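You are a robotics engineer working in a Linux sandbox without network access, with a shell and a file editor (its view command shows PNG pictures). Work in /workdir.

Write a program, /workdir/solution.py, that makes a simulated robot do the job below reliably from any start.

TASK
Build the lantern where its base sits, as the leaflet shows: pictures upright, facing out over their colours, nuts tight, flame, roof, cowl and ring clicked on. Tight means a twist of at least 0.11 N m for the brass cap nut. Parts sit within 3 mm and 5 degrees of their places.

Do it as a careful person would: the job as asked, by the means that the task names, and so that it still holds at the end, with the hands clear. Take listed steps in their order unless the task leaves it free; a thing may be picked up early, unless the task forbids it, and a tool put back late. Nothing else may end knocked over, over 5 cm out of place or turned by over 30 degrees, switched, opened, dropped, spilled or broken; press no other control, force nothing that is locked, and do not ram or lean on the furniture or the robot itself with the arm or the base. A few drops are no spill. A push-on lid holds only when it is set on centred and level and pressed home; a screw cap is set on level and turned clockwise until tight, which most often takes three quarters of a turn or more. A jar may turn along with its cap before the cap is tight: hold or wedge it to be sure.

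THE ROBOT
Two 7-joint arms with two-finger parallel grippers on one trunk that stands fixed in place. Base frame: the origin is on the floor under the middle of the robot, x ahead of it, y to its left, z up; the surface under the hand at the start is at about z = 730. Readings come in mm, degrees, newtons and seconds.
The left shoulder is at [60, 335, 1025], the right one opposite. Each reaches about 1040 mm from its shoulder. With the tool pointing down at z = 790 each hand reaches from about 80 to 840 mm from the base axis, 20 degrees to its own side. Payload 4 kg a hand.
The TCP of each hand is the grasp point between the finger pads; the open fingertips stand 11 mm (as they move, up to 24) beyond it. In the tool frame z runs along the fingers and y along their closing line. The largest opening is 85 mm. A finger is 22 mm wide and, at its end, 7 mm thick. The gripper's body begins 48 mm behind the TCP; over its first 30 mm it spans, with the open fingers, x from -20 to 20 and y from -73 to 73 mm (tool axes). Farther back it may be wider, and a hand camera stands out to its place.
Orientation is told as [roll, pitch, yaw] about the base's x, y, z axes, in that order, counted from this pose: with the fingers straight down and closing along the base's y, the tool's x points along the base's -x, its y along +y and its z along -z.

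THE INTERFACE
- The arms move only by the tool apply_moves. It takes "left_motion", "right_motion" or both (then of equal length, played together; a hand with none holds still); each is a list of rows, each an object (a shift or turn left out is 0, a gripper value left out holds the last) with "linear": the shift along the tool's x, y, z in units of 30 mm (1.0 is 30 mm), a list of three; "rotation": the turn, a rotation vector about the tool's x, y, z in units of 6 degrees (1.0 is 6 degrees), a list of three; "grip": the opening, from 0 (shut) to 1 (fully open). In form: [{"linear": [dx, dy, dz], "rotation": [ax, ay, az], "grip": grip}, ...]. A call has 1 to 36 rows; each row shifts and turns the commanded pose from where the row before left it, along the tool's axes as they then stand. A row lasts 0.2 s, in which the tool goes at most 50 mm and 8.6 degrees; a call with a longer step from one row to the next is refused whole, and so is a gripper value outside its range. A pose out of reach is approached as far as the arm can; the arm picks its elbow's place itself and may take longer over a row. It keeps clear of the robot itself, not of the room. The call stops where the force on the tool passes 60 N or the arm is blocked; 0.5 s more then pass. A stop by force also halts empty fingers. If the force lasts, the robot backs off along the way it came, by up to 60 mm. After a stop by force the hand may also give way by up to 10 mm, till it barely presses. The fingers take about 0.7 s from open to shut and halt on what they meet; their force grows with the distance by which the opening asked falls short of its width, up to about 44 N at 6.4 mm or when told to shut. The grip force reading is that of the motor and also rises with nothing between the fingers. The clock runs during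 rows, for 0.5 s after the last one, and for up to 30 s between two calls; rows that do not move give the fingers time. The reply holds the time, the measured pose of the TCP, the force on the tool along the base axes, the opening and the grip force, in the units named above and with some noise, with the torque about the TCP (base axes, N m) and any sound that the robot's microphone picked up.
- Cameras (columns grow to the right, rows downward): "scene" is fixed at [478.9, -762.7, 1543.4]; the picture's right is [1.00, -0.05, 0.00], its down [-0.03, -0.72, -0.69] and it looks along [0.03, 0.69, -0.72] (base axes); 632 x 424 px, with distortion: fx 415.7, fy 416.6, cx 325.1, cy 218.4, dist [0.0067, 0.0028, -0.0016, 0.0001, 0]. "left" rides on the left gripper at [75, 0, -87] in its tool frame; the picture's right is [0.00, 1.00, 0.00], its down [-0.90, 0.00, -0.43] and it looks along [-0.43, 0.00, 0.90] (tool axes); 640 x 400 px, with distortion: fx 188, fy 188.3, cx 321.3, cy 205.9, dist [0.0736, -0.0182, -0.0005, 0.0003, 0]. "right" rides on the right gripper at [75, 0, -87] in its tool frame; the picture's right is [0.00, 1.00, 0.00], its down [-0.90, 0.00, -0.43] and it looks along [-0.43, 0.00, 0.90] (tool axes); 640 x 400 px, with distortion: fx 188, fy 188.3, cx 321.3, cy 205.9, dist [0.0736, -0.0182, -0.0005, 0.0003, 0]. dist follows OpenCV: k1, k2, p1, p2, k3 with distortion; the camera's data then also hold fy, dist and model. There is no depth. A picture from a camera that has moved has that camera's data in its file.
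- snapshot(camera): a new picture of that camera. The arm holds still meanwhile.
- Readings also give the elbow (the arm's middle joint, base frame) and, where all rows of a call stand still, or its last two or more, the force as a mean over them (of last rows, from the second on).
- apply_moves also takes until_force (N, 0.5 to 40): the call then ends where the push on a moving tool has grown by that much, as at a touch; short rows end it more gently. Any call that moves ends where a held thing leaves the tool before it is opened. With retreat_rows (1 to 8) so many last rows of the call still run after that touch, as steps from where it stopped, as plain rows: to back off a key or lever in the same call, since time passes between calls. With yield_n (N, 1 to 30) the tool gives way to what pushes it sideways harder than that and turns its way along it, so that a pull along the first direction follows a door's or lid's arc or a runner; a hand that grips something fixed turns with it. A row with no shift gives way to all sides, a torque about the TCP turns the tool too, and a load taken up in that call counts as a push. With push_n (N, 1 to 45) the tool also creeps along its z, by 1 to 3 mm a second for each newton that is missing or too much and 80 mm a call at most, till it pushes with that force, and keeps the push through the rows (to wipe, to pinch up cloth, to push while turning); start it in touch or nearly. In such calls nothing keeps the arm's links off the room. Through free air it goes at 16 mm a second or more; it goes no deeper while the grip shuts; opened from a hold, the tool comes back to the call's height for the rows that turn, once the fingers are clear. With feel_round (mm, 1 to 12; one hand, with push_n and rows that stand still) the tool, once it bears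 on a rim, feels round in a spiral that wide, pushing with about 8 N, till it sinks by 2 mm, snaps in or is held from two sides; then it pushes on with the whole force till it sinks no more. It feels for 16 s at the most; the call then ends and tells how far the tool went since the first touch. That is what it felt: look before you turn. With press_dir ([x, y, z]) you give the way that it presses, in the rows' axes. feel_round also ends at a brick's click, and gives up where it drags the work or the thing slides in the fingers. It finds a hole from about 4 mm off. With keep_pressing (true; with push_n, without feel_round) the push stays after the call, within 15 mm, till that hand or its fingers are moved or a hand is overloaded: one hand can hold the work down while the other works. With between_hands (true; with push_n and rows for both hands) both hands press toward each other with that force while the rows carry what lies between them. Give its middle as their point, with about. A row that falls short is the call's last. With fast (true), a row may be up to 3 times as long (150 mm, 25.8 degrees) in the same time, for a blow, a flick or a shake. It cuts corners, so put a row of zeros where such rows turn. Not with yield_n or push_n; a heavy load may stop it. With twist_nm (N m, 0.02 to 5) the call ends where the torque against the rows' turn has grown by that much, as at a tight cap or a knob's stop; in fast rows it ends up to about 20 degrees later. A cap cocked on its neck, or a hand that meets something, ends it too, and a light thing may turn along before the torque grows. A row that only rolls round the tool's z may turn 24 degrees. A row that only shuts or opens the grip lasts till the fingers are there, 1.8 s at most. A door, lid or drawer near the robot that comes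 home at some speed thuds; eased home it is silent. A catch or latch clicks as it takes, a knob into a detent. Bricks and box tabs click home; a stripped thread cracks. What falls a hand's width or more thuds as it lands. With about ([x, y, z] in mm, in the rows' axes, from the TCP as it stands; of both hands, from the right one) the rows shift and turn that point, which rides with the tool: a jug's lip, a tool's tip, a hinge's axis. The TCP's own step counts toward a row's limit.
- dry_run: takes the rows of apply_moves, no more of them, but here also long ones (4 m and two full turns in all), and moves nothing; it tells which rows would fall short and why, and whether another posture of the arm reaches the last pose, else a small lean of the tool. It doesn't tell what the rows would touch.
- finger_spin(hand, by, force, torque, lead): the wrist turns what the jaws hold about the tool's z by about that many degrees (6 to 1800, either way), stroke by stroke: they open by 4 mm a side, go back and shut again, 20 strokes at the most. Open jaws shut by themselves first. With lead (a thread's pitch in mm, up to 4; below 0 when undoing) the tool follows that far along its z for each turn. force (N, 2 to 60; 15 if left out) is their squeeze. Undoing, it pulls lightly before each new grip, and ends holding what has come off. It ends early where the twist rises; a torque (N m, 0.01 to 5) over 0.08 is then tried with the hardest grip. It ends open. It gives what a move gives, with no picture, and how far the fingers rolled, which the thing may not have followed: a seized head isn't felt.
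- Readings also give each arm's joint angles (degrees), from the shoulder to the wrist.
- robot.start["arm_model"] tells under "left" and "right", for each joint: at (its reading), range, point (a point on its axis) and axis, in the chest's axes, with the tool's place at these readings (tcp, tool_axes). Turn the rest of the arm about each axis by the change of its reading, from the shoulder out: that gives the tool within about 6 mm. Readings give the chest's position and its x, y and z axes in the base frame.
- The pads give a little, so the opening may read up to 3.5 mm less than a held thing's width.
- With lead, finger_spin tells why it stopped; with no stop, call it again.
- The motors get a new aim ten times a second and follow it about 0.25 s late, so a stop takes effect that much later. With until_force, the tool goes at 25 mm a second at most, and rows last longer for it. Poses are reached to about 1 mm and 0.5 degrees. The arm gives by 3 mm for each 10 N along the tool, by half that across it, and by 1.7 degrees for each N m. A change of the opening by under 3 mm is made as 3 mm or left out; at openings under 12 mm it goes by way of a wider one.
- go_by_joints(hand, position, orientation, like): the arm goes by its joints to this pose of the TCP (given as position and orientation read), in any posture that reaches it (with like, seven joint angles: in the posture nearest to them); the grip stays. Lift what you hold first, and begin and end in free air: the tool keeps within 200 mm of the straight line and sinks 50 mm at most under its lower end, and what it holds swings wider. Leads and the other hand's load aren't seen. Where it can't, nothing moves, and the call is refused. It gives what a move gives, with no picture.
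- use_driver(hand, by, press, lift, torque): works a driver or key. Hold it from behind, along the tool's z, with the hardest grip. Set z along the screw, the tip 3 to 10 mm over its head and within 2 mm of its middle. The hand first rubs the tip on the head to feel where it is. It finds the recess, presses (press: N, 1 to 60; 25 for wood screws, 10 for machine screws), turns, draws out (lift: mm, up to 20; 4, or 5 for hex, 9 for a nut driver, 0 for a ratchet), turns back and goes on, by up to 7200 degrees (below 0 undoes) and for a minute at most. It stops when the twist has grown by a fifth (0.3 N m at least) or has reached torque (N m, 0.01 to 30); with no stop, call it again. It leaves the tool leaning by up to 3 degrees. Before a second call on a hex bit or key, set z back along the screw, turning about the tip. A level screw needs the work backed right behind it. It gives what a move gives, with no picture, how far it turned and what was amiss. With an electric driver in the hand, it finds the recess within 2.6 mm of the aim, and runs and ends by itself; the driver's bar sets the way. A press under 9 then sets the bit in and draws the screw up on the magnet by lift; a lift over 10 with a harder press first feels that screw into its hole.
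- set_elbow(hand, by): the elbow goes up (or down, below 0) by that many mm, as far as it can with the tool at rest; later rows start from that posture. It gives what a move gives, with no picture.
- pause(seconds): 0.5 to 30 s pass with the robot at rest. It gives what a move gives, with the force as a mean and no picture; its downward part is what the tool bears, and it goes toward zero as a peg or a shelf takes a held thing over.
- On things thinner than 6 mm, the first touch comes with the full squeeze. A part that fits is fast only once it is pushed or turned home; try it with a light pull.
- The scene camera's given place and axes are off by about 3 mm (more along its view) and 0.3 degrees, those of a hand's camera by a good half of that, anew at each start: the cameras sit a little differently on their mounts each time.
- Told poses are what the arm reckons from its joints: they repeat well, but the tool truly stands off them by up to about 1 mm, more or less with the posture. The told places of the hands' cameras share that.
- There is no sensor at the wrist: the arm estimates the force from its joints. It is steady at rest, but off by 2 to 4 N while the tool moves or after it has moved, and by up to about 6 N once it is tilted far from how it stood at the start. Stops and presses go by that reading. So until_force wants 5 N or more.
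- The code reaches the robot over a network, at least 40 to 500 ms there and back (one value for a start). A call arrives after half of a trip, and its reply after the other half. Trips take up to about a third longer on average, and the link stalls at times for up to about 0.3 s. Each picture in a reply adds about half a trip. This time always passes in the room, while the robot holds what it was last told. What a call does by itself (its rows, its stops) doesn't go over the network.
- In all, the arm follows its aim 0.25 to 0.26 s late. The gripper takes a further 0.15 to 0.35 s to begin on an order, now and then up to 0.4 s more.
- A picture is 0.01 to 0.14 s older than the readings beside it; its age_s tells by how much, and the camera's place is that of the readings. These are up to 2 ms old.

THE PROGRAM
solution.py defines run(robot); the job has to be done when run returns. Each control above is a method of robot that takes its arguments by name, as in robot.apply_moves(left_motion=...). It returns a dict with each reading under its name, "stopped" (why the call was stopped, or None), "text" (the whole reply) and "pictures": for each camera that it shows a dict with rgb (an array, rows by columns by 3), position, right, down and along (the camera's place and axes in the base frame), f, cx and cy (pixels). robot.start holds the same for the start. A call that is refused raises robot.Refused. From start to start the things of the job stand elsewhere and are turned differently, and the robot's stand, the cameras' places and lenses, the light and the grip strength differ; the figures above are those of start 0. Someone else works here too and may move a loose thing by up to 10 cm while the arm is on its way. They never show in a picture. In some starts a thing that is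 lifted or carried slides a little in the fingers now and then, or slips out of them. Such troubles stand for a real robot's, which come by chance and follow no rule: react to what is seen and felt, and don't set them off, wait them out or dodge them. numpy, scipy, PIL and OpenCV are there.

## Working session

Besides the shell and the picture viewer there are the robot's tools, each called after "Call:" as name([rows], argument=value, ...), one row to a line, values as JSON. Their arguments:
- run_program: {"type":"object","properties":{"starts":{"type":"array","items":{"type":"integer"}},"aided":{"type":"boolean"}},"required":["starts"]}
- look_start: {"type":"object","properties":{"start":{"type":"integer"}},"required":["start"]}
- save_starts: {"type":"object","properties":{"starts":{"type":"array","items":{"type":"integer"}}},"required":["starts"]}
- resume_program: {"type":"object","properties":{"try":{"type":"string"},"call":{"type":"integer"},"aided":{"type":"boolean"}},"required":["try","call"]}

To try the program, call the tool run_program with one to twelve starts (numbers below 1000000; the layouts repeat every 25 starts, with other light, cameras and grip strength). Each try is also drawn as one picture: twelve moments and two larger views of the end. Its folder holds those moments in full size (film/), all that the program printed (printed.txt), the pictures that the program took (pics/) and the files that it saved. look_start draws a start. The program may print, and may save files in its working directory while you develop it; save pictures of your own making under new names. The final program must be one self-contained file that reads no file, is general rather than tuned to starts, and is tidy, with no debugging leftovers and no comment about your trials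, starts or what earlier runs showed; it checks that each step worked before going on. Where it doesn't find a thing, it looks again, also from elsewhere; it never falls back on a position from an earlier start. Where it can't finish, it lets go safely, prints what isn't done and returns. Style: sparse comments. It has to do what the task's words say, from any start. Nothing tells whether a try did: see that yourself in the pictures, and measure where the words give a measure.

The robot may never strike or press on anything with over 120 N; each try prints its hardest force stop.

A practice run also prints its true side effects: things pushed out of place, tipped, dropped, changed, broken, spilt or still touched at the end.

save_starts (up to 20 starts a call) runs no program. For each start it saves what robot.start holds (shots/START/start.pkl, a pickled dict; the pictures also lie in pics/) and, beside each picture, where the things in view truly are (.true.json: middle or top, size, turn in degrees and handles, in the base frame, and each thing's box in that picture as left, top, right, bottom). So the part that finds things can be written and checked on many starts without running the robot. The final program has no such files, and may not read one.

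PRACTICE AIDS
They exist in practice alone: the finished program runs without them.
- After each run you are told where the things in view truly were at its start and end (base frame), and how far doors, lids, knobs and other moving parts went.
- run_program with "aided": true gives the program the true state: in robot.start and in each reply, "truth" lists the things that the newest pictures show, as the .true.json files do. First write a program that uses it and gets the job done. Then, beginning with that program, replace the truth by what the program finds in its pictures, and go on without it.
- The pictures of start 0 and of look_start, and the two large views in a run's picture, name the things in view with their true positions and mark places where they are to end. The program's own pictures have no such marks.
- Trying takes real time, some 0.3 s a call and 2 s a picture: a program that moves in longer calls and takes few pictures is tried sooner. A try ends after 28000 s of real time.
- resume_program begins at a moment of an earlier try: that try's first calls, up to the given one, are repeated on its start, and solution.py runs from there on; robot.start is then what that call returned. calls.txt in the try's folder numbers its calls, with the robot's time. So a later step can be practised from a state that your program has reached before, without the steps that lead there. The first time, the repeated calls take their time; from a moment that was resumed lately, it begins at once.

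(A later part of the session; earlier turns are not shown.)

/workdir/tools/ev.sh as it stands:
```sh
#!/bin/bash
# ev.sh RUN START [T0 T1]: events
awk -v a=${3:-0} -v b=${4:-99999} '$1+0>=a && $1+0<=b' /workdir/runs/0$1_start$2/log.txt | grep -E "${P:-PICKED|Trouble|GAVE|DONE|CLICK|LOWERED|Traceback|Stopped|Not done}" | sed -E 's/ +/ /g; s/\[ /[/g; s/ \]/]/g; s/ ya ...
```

```bash
cd /workdir && P="PICKED|Trouble|LOWERED|SIGHT|held|fit |DONE" C=175 tools/ev.sh 27 800 640 1030 | tail -62
```

```text
 847.5 fit PANEL [93] sup 0.76 d [0.1 -1.2 -0.] rot [0.1 0.1 -0.1] -> [664.9 164.6 738.4] t0.1@-50 off
 856.4 PICKED flower panel left cost 0.9 width 3 open 21 lean 18->18 
 867.7 fit POST [94, 95] sup 0.59 d [-0.9 -0.2 0.1] rot [0.1 0.1 0.] -> [714. 30.6 750.5] t0.2@-56 off [-0.1 -0.1 1.1] [0.2 -0. 0.3]
 867.7 fit POST [94, 95] sup 0.49 d [-0.4 -0. -0.] rot [0. -0. -0.4] -> [604.5 30.7 750.3] t0.1@-115 off [-0.1 -0.1 1.1] [0.2 -0. 0.3]
 867.7 held PANEL [94, 95] sup 0.56 d [4. 0.5 -7.3] rot [0.2 -2.5 -0.1] off [-0.1 -0.1 1.1] [0.2 -0. 0.3] cpu 1
 867.7 SIGHT flower panel part [664.9 31.4 899.] t2.3@-173 seat [659.5 30.5 757.3] t0.0@0 yaw -0.0/-0.1 
 877.9 LOWERED flower panel proud 117.1 
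 879.8 fit POST [96, 97] sup 0.53 d [-0.4 -0. 0.1] rot [0.2 -0.2 0.] -> [714.5 30.7 750.4] t0.3@-126 off [0.1 -0.3 0.6] [0.1 0.1 -0.]
 879.8 fit POST [96, 97] sup 0.46 d [-0.3 -0.1 -0.1] rot [0.1 -0.1 -0.7] -> [604.6 30.6 750.3] t0.1@-129 off [0.1 -0.3 0.6] [0.1 0.1 -0.]
 879.8 held PANEL [96, 97] sup 0.50 d [0.1 0.6 0.1] rot [0.2 0.1 0.] off [0.1 -0.3 0.6] [0.1 0.1 -0.] cpu 1
 879.8 SIGHT flower panel part [659.7 31.5 882.1] t0.1@-37 seat [659.2 30.5 757.8] t0.0@0 yaw -0.0/-0.0 
 889.9 LOWERED flower panel proud 116.2 
 891.7 fit POST [98, 99] sup 0.54 d [-0.6 -0. 0.] rot [0.3 -0.1 0.1] -> [714.3 30.7 750.4] t0.3@-115 off [0.1 -0.4 0.5] [0.2 0.1 -0.2]
 891.7 fit POST [98, 99] sup 0.46 d [-0.4 -0.1 -0.1] rot [0.1 -0. -0.6] -> [604.5 30.6 750.3] t0.1@-97 off [0.1 -0.4 0.5] [0.2 0.1 -0.2]
 891.7 held PANEL [98, 99] sup 0.45 d [0.1 0.2 -0.] rot [0.1 0. -0.1] off [0.1 -0.4 0.5] [0.2 0.1 -0.2] cpu 1
 891.7 SIGHT flower panel part [659.4 31.5 882.5] t0.2@-48 seat [659.2 30.5 757.9] t0.0@0 yaw -0.2/-0.1 
 902.0 LOWERED flower panel proud 116.8 
 904.7 fit POST [100, 101] sup 0.54 d [-0.6 -0.1 0.1] rot [0.2 -0.2 0.1] -> [714.3 30.6 750.5] t0.3@-135 off [-0.3 -0.3 0.3] [0.1 0.1 -0.2]
 904.7 fit POST [100, 101] sup 0.47 d [-0.3 -0.1 -0.1] rot [0.1 -0.1 -0.7] -> [604.6 30.6 750.3] t0.1@-128 off [-0.3 -0.3 0.3] [0.1 0.1 -0.2]
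 904.7 held PANEL [100, 101] sup 0.52 d [0.2 0.2 0.2] rot [0. -0.5 -0.1] off [-0.3 -0.3 0.3] [0.1 0.1 -0.2] cpu 1
 904.7 SIGHT flower panel part [660.7 30.6 882.8] t0.9@173 seat [659.4 30.5 758.1] t0.0@0 yaw -0.3/-0.1 
 914.9 LOWERED flower panel proud 115.9 
 916.8 fit POST [102, 103] sup 0.56 d [-0.5 -0.1 0.1] rot [0.3 -0.2 0.2] -> [714.4 30.7 750.5] t0.4@-124 off [-0.2 -0.2 0.6] [0.2 0.1 -0.1]
 916.8 fit POST [102, 103] sup 0.48 d [-0.2 -0.1 -0.1] rot [0.1 -0.1 -0.9] -> [604.7 30.6 750.3] t0.2@-131 off [-0.2 -0.2 0.6] [0.2 0.1 -0.1]
 916.8 held PANEL [102, 103] sup 0.54 d [-0.2 -0.1 -0.1] rot [-0.1 0.3 0.] off [-0.2 -0.2 0.6] [0.2 0.1 -0.1] cpu 1
 916.8 SIGHT flower panel part [659.9 29.9 883.1] t0.2@-8 seat [659.4 30.3 757.8] t0.0@0 yaw -0.1/-0.1 
 926.9 LOWERED flower panel proud 116.1 
 929.5 fit POST [104, 105] sup 0.54 d [-0.6 -0. 0.1] rot [0.3 -0.2 0.4] -> [714.3 30.7 750.5] t0.4@-123 off [-0.2 -0.4 0.4] [0.2 0.1 -0.2]
 929.5 fit POST [104, 105] sup 0.47 d [-0.2 -0.1 -0.1] rot [0.2 -0.1 -1.3] -> [604.7 30.5 750.3] t0.2@-128 off [-0.2 -0.4 0.4] [0.2 0.1 -0.2]
 929.5 held PANEL [104, 105] sup 0.47 d [0.3 0.1 -8.3] rot [0. -0.2 0.] off [-0.2 -0.4 0.4] [0.2 0.1 -0.2] cpu 1
 929.5 SIGHT flower panel part [661.1 30.9 874.6] t0.1@-49 seat [659.4 30.4 758.] t0.0@0 yaw -0.1/-0.0 
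 947.4 LOWERED flower panel proud 108.3 
 950.5 fit POST [106, 107] sup 0.54 d [-0.6 -0.1 0.1] rot [0.3 -0.2 0.1] -> [714.3 30.7 750.5] t0.3@-120 off [-0.2 -0.4 0.4] [0.2 0. -0.2]
 950.5 fit POST [106, 107] sup 0.49 d [-0.4 -0.1 -0.1] rot [0.1 -0.1 -0.6] -> [604.5 30.6 750.3] t0.2@-114 off [-0.2 -0.4 0.4] [0.2 0. -0.2]
 950.5 held PANEL [106, 107] sup 0.44 d [0.2 0.2 -0.] rot [0.1 0.1 -0.1] off [-0.2 -0.4 0.4] [0.2 0. -0.2] cpu 1
 950.5 SIGHT flower panel part [659.7 31.4 882.5] t0.3@-153 seat [659.3 30.5 758.] t0.0@0 yaw -0.0/-0.1 
 962.0 LOWERED flower panel proud 107.9 
 965.1 fit POST [108, 109] sup 0.54 d [-0.6 0. 0.1] rot [0.3 -0.2 0.3] -> [714.3 30.8 750.5] t0.3@-119 off [-0.4 -0.4 0.4] [0.2 0.1 -0.1]
 965.1 fit POST [108, 109] sup 0.51 d [-0.3 -0.1 -0.1] rot [0.1 -0.1 -0.8] -> [604.6 30.6 750.3] t0.1@-119 off [-0.4 -0.4 0.4] [0.2 0.1 -0.1]
 965.1 held PANEL [108, 109] sup 0.56 d [-0.4 0.5 7.5] rot [0.1 -0.3 -0.] off [-0.4 -0.4 0.4] [0.2 0.1 -0.1] cpu 1
 965.1 SIGHT flower panel part [660. 32.4 890.5] t0.5@-155 seat [659.5 30.6 758.] t0.0@0 yaw -0.1/-0.1 
 975.2 LOWERED flower panel proud 118.3 
 976.2 Trouble: the flower panel does not go home.
 995.4 fit None [110, 111] sup 0.49 d [0.1 -0. 0.2] rot [0. 0.1 0.3] -> [664.9 165.7 738.6] t0.1@-35 off [0.2 0.3 0.1] [0.1 0.2 0.7]
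 995.4 held PANEL [110, 111] sup 0.57 d [0.9 2.7 -10.3] rot [1.2 -0.2 -0.1] off [0.2 0.3 0.1] [0.1 0.2 0.7] cpu 1
 995.4 SIGHT flower panel part [663.5 170. 778.4] t1.5@-87 seat [664.8 165.5 738.3] t0.1@-54 yaw 90.0/86.3 
1005.0 LOWERED flower panel proud 21.3 
1006.6 fit None [112, 113] sup 0.45 d [0. -0.1 0.] rot [-0. -0. -0.3] -> [664.8 165.7 738.4] t0.0@93 off [-0. 0.2 0.1] [0.3 0.2 0.6]
1006.6 held PANEL [112, 113] sup 0.61 d [0.1 0. 0.1] rot [0. 0. 0.1] off [-0. 0.2 0.1] [0.3 0.2 0.6] cpu 1
1006.6 SIGHT flower panel part [664. 166. 759.8] t0.2@-30 seat [665. 165.6 738.3] t0.1@-51 yaw 86.4/89.4 
1010.0 LOWERED flower panel proud 21.5 
1011.8 fit None [114, 115] sup 0.35 d [-0. -0.2 -0.] rot [-0.1 0. -0.5] -> [664.8 165.6 738.4] t0.1@75 off [0.1 0.2 0.1] [0.3 0.1 0.5]
1011.8 held PANEL [114, 115] sup 0.61 d [0.2 0. 0.1] rot [-0. -0.1 0.1] off [0.1 0.2 0.1] [0.3 0.1 0.5] cpu 1
1011.8 SIGHT flower panel part [664.5 165. 766.1] t0.3@45 seat [664.8 165.5 738.3] t0.1@-50 yaw 86.6/90.8 
1019.0 LOWERED flower panel proud 21.4 
1019.8 fit None [116, 117] sup 0.43 d [0.1 -0.1 0.] rot [-0.1 -0. -0.2] -> [664.9 165.7 738.4] t0.1@91 off [-0.1 -0.2 0.1] [0.3 0.2 0.5]
1019.8 held PANEL [116, 117] sup 0.59 d [-0. 0.5 0.] rot [0. 0. 0.1] off [-0.1 -0.2 0.1] [0.3 0.2 0.5] cpu 1
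1019.8 SIGHT flower panel part [665.3 165.9 759.7] t0.5@-108 seat [665. 166. 738.3] t0.1@-52 yaw 90.9/88.2 
1023.1 LOWERED flower panel proud 21.5 
1024.9 fit None [118, 119] sup 0.32 d [0.1 -0.2 -0.1] rot [-0. 0. -0.] -> [664.9 165.5 738.3] t0.0@41 off [-0.1 0.4 0.3] [0.3 0.1 0.5]
1024.9 held PANEL [118, 119] sup 0.64 d [0.2 -0.4 -0.1] rot [-0. -0.1 0.] off [-0.1 0.4 0.3] [0.3 0.1 0.5] cpu 1
1024.9 SIGHT flower panel part [665.5 166.1 766.3] t0.5@-127 seat [665.1 165.2 738.1] t0.1@-53 yaw 91.0/87.0 
```

```bash
cd /workdir && ls src tools && wc -l src/*.py && cat tools/pv.py && cat tools/ev.sh
```

```text
src:
a_geometry.py
b_hand.py
c_parts.py
d_view.py
e_find.py
f_arm.py
g_plan.py
h_build.py

tools:
all.sh
anch.py
cal0.py
cal1.py
cal_start0.pkl
cam.py
chk.py
conf.py
conf2.py
cr.py
det.py
dev.py
ed.py
endviews.py
ev.sh
fake.py
fallen.py
flips.py
found0.pkl
found1.pkl
found10.pkl
found11.pkl
found12.pkl
found13.pkl
found14.pkl
found15.pkl
found16.pkl
found17.pkl
found18.pkl
found19.pkl
found2.pkl
found20.pkl
found21.pkl
found22.pkl
found23.pkl
found24.pkl
found3.pkl
found4.pkl
found5.pkl
found6.pkl
found7.pkl
found8.pkl
found9.pkl
held.py
heldtest.py
lean.py
lean_a.pkl
lean_b.pkl
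lg.sh
marg.py
meas.py
mk.sh
moved.py
pl.py
pv.py
rack.py
replay.py
seq.py
sides.py
sights.py
slides.py
slips.py
smoke.py
sv.py
td.py
tries.py
truth.py
w.sh
why.py
zoom.py
   289 src/a_geometry.py
    50 src/b_hand.py
   184 src/c_parts.py
   284 src/d_view.py
   309 src/e_find.py
   242 src/f_arm.py
   257 src/g_plan.py
   526 src/h_build.py
  2141 total
"""pv.py RUN START VIEW ... : plain pictures"""
import sys; sys.path.insert(0,'/workdir/tools')
from dev import *
run,s=int(sys.argv[1]),int(sys.argv[2]); L=[]
for n in sys.argv[3:]:
    v=rview(run,s,int(n)); L.append(label(v.rgb.astype(np.uint8)[::-1,::-1],n))
    if os.environ.get('T'):
        for t in v.truth or []:
            if os.environ['T'] in t['name']: print(n,{k:t[k] for k in t if k in('name','centre','tilt','yaw')})
show(tile(L,int(os.environ.get('N',2))))
#!/bin/bash
# ev.sh RUN START [T0 T1]: events
awk -v a=${3:-0} -v b=${4:-99999} '$1+0>=a && $1+0<=b' /workdir/runs/0$1_start$2/log.txt | grep -E "${P:-PICKED|Trouble|GAVE|DONE|CLICK|LOWERED|Traceback|Stopped|Not done}" | sed -E 's/ +/ /g; s/\[ /[/g; s/ \]/]/g; s/ yaw [-0-9.]+$//; s/TRUE-est/T/; s/real [0-9]+//' | cut -c1-${C:-110}
```

```bash
cd /workdir && cat src/a_*.py src/b_*.py
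```

```text
"""Builds the printed lantern with two arms and their hand cameras. Units: mm, degrees, N."""
import contextlib
import functools
import heapq
import itertools
import re

import cv2
import numpy as np
from scipy import ndimage
from scipy.spatial import cKDTree
from scipy.spatial.transform import Rotation

X, Y, Z = np.eye(3)
norm = np.linalg.norm


# ---------------------------------------------------------------- poses

def turn(vector):
    """Pose of a rotation given as a rotation vector in degrees."""
    pose = np.eye(4)
    pose[:3, :3] = cv2.Rodrigues(np.radians(np.asarray(vector, float)))[0]
    return pose


def shift(*vector):
    pose = np.eye(4)
    pose[:3, 3] = np.ravel(vector)
    return pose


def inverse(pose):
    result = np.eye(4)
    result[:3, :3] = pose[:3, :3].T
    result[:3, 3] = -pose[:3, 3] @ pose[:3, :3]
    return result


def carry(pose, points):
    return np.asarray(points, float) @ pose[:3, :3].T + pose[:3, 3]


def local(pose, points):
    return (np.asarray(points, float) - pose[:3, 3]) @ pose[:3, :3]


def carry_all(poses, points):
    return points @ poses[:, :3, :3].transpose(0, 2, 1) + poses[:, None, :3, 3]


def coordinates(pose, points):
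    """Local x, y and z of many points, as three rows."""
    return pose[:3, :3].T @ points.T - (pose[:3, 3] @ pose[:3, :3])[:, None]


def rotation_vector(pose):
    return np.degrees(Rotation.from_matrix(pose[:3, :3]).as_rotvec())


def nudge(step):
    return shift(step[:3]) @ turn(step[3:])


def combined(*families):
    """All products of one pose from each family."""
    return functools.reduce(lambda a, b: (np.asarray(a)[:, None] @ b).reshape(-1, 4, 4), families)


def apart(a, b):
    """Distance and angle between two poses."""
    cosine = (np.sum(a[:3, :3] * b[:3, :3]) - 1) / 2
    return norm(a[:3, 3] - b[:3, 3]), np.degrees(np.arccos(np.clip(cosine, -1, 1)))


def unit(vector):
    return vector / np.maximum(norm(vector, axis=-1, keepdims=True), 1e-9)


def angle(a, b):
    return np.degrees(np.arccos(np.clip(unit(a) @ unit(b), -1, 1)))


def swing(a, b):
    """Rotation vector of the shortest turn from direction a to direction b."""
    axis = np.cross(a, b)
    if norm(axis) < 1e-9:
        axis = np.cross(a, X if abs(unit(a)[0]) < 0.9 else Y)
    return unit(axis) * angle(a, b)


def bearing(vector):
    return np.degrees(np.arctan2(vector[1], vector[0]))


def towards(degrees):
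    return np.array([np.cos(np.radians(degrees)), np.sin(np.radians(degrees)), 0.0])


def multiples(low, high, step):
    return step * np.arange(np.ceil(low / step), np.floor(high / step) + 1)


def spaced(a, b, step):
    """Middles of equal pieces, about `step` long, of the stretch from a to b."""
    a, b = np.asarray(a, float), np.asarray(b, float)
    count = max(1, int(round(norm(b - a) / step)))
    return a + np.multiply.outer((np.arange(count) + 0.5) / count, b - a)


# ---------------------------------------------------------------- shapes

def join(pieces):
    pieces = [(np.zeros((0, 3)), np.zeros((0, 3)))] + list(pieces)
    return np.vstack([p for p, _ in pieces]), np.vstack([t for _, t in pieces])


def line(a, b, step=2.5):
    """Points and tangents along a straight edge."""
    points = spaced(a, b, step)
    return points, np.tile(unit(np.subtract(b, a)), (len(points), 1))


def circle(radius, centre, step=2.5):
    arcs = np.linspace(0, 2 * np.pi, 4 * max(3, int(np.pi * radius / step / 2)), endpoint=False)
    cos, sin = np.cos(arcs), np.sin(arcs)
    return radius * np.c_[cos, sin, 0 * cos] + centre, np.c_[-sin, cos, 0 * cos]


class Box:
    def __init__(self, low, high, pose=np.eye(4), spacing=(4, 4, 4)):
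        self.half, self.spacing = np.abs(np.subtract(high, low)) / 2, spacing
        self.pose = pose @ shift(np.add(low, high) / 2)
        self.hulls = [carry(self.pose, list(itertools.product(*zip(-self.half, self.half))))]

    def distance(self, points):
        beyond = np.abs(coordinates(self.pose, points)) - self.half[:, None]
        return norm(np.maximum(beyond, 0), axis=0) + np.minimum(beyond.max(0), 0)

    def contour(self, eye):
        edges = []
        for axis, a, b in itertools.product(range(3), (-1, 1), (-1, 1)):
            ends = [carry(self.pose, np.roll([end, a, b], axis) * self.half) for end in (-1, 1)]
            edges.append(line(*ends, self.spacing[axis]))
        return join(edges)

    def surface(self, step):
        ticks = [np.linspace(-h, h, int(np.ceil(2 * h / step)) + 1) for h in self.half]
        grid = np.stack(np.meshgrid(*ticks), -1).reshape(-1, 3)
        return carry(self.pose, grid[(np.abs(grid) > self.half - 1e-6).any(1)])


class Drum(Box):
    """The cylinder about z that fills a box, for quick distances."""

    def distance(self, points):
        x, y, z = coordinates(self.pose, points)
        return np.maximum(np.hypot(x, y) - self.half[0], np.abs(z) - self.half[2])


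class Lathe:
    """Solid of revolution about z with a closed, counter-clockwise (radius, height) profile."""

    def __init__(self, profile, pose=np.eye(4), smooth=()):
        self.corners, self.pose, self.smooth = np.array(profile, float), pose, smooth
        self.sides = [(a, b) for a, b in zip(self.corners, np.roll(self.corners, -1, 0)) if a[0] + b[0] > 0]
        self.hulls = [carry(pose, join(circle(r, z * Z, 6) for r, z in side)[0])
                      for side in self.sides if side[1][1] > side[0][1]]

    def distance(self, points):
        x, y, z = coordinates(self.pose, points)
        r = np.hypot(x, y)
        nearest, inside = np.full(r.shape, np.inf), np.zeros(r.shape, bool)
        for a, b in self.sides:
            (dr, dz), pr, pz = b - a, r - a[0], z - a[1]
            along = np.clip((pr * dr + pz * dz) / (dr * dr + dz * dz), 0, 1)
            nearest = np.minimum(nearest, np.hypot(pr - along * dr, pz - along * dz))
            if dz:
                inside ^= ((a[1] > z) != (b[1] > z)) & (pr < pz * dr / dz)
        return np.where(inside, -nearest, nearest)

    def contour(self, eye):
        eye = local(self.pose, eye)
        reach, facing = max(np.hypot(*eye[:2]), 1e-6), bearing(eye)
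        slopes = np.roll(self.corners, -1, 0) - self.corners
        edges = []
        for i, (r, z) in enumerate(self.corners):
            if r:
                points, tangents = circle(r, z * Z, 2)
                out = points[:, :2] @ eye[:2] / r - r
                before, after = (dz * out > dr * (eye[2] - z) for dr, dz in slopes[[i - 1, i]])
                shows = before ^ after if i in self.smooth else before | after
                edges.append((points[shows], tangents[shows]))
        for a, b in self.sides:
            dr, dz = b - a
            grazing = (a[0] + dr / dz * (eye[2] - a[1])) / reach if dz else np.inf
            if abs(grazing) < 1:
                for sign in (-1, 1):
                    out = towards(facing + sign * np.degrees(np.arccos(grazing)))
                    edges.append(line(a[0] * out + a[1] * Z, b[0] * out + b[1] * Z, 1.8))
        points, tangents = join(edges)
        return carry(self.pose, points), tangents @ self.pose[:3, :3].T

    def surface(self, step):
        rings = [c for a, b in self.sides for c in np.linspace(a, b, int(norm(b - a) / step) + 1, endpoint=False)]
        return carry(self.pose, join(circle(r, z * Z, step) for r, z in rings + [self.corners[-1]])[0])


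class Plate(Box):
    """Box with a round hole along z."""

    def __init__(self, low, high, hole):
        super().__init__(low, high)
        self.hole = hole

    def distance(self, points):
        return np.maximum(super().distance(points), self.hole - np.hypot(*coordinates(self.pose, points)[:2]))

    def rims(self, step):
        return [circle(self.hole, self.pose[:3, 3] + side * self.half[2] * Z, step) for side in (-1, 1)]

    def contour(self, eye):
        return join([super().contour(eye)] + self.rims(4))

    def surface(self, step):
        points = super().surface(step)
        return np.vstack([points[self.distance(points) < 0.01], join(self.rims(step))[0]])


class Hoop:
    """Round wire bent to a circle about z."""

    def __init__(self, radius, wire, pose):
        self.radius, self.wire, self.pose = radius, wire, pose
        cuts = [carry(pose, [(radius + wire * r) * towards(a) + wire * z * Z for r, z, _ in circle(1, 0 * Z)[0][::2]])
                for a in range(0, 361, 15)]
        self.hulls = [np.vstack(pair) for pair in zip(cuts, cuts[1:])]

    def distance(self, points):
        x, y, z = coordinates(self.pose, points)
        return np.hypot(np.hypot(x, y) - self.radius, z) - self.wire

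    def contour(self, eye):
        core, tangents = circle(self.radius, 0 * Z)
        core, tangents = carry(self.pose, core), tangents @ self.pose[:3, :3].T
        out = self.wire * unit(np.cross(tangents, core - eye))
        return join([(core + out, tangents), (core - out, tangents)])

    def surface(self, step):
        return np.vstack([hull[:len(hull) // 2] for hull in self.hulls])


class Shape:
    """Union of solids, with further edges that show on their faces."""

    def __init__(self, *solids, marks=()):
        self.solids, self.marks = solids, join(marks)
        self.hulls = [hull for solid in solids for hull in solid.hulls]
        self.corners = np.vstack(self.hulls)
        self.half = np.ptp(self.corners, axis=0) / 2
        self.centre = self.corners.min(0) + self.half
        self.radius = norm(self.corners - self.centre, axis=1).max()

    def distance(self, points):
        return np.min([solid.distance(points) for solid in self.solids], 0)

    def contour(self, eye):
        return join([solid.contour(eye) for solid in self.solids] + [self.marks])

    def points(self):
        return np.vstack([solid.surface(5 if self.radius < 150 else 14) for solid in self.solids])

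    def hides(self, eye, points, margin):
        """Which sight lines from the points to the eye come nearer to the shape than `margin`."""
        span, ways = norm(eye - points, axis=1), unit(eye - points)
        closest = np.sum((self.centre - points) * ways, 1)
        miss = norm(points + closest[:, None] * ways - self.centre, axis=1)
        chord = np.sqrt(np.maximum((self.radius + 3) ** 2 - miss ** 2, 0))
        gone, end = np.maximum(closest - chord, 1.0), np.minimum(closest + chord, span)
        hidden = np.zeros(len(points), bool)
        for _ in range(60):
            live = np.flatnonzero(~hidden & (gone < end))
            if not len(live):
                break
            room = self.distance(points[live] + gone[live, None] * ways[live]) - margin
            hidden[live] = room < 0
            gone[live] += np.maximum(room, 0.6 + 0.03 * gone[live])
        return hidden


# ---------------------------------------------------------------- the hand

FULL_GAP = 85.0
CAMERA_AT = np.array([75.0, 0.0, -87.0])
DOWN = np.diag([-1.0, 1.0, -1.0, 1.0])
PAD_EDGES = join(line(np.multiply(a, (1, side, 1)), np.multiply(b, (1, side, 1)), step) for side in (-1, 1)
                 for a, b, step in [((-11, 42.6, -20), (-11, 42.6, 5), 3), ((-8, 42.6, 11), (7, 42.6, 11), 3),
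                                    ((8.5, 44.5, 10), (8.5, 48, 10), 0.5)])


def fingertip(gap):
    """How far the fingertips stand beyond the TCP at this opening."""
    return np.sqrt(57.15 ** 2 - (gap / 2 - 4.9) ** 2) - 33.0


def link(a, b, half_width, half_thickness):
    dy, dz = np.subtract(b, a)
    pose = shift(0, *a) @ turn(X * np.degrees(np.arctan2(-dy, dz)))
    return Box((-half_width, -half_thickness, -4), (half_width, half_thickness, np.hypot(dy, dz) + 4.5), pose)


@functools.lru_cache(None)
def finger_shape(gap):
    tip, half = fingertip(gap), gap / 2
    closing = np.radians(41.1) - np.arcsin((half - 4.9) / 57.15)
    knee = np.array([30.6 + 31.7 * np.cos(closing - 0.12), -83.5 + 31.7 * np.sin(closing - 0.12)])
    solids = [Box((-16, -20, -70), (16, 20, -48)), Box((-21, -40, -100), (21, 40, -58))]
    for s in (-1, 1):
        solids += [Box((-11, s * half, tip - 38), (11, s * (half + 7.5), tip)),
                   Box((-7.5, s * (half + 2), tip - 45), (7.5, s * (half + 13.5), tip - 8)),
                   link((s * (half + 8), tip - 45), (s * (half + 25), tip - 51), 13.5, 6.5),
                   link((s * 13, -77), (s * (half + 7.8), tip - 45), 19.5, 6.5),
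                   link(knee * (s, 1), (s * (half + 25), tip - 51), 13.5, 6.5),
                   link((s * 30.6, -83.5), knee * (s, 1), 13.5, 7)]
    return Shape(*solids)


WRIST_BOXES = (Drum((-42, -42, -160), (42, 42, -98)),
               Drum((-46, -46, -350), (46, 46, -160)),
               Box((-60, -18, -125), (-36, 18, -84)),
               Box((40, -47, -192), (86, 47, -133)),
               Box((35, -12, -122), (70, 12, -100)),
               Box((-18, -18, -30), (18, 18, 1), shift(CAMERA_AT) @ turn(-25.5 * Y)))


@functools.lru_cache(None)
def hand_shape(gap):
    return Shape(*finger_shape(gap).solids, *WRIST_BOXES)
```

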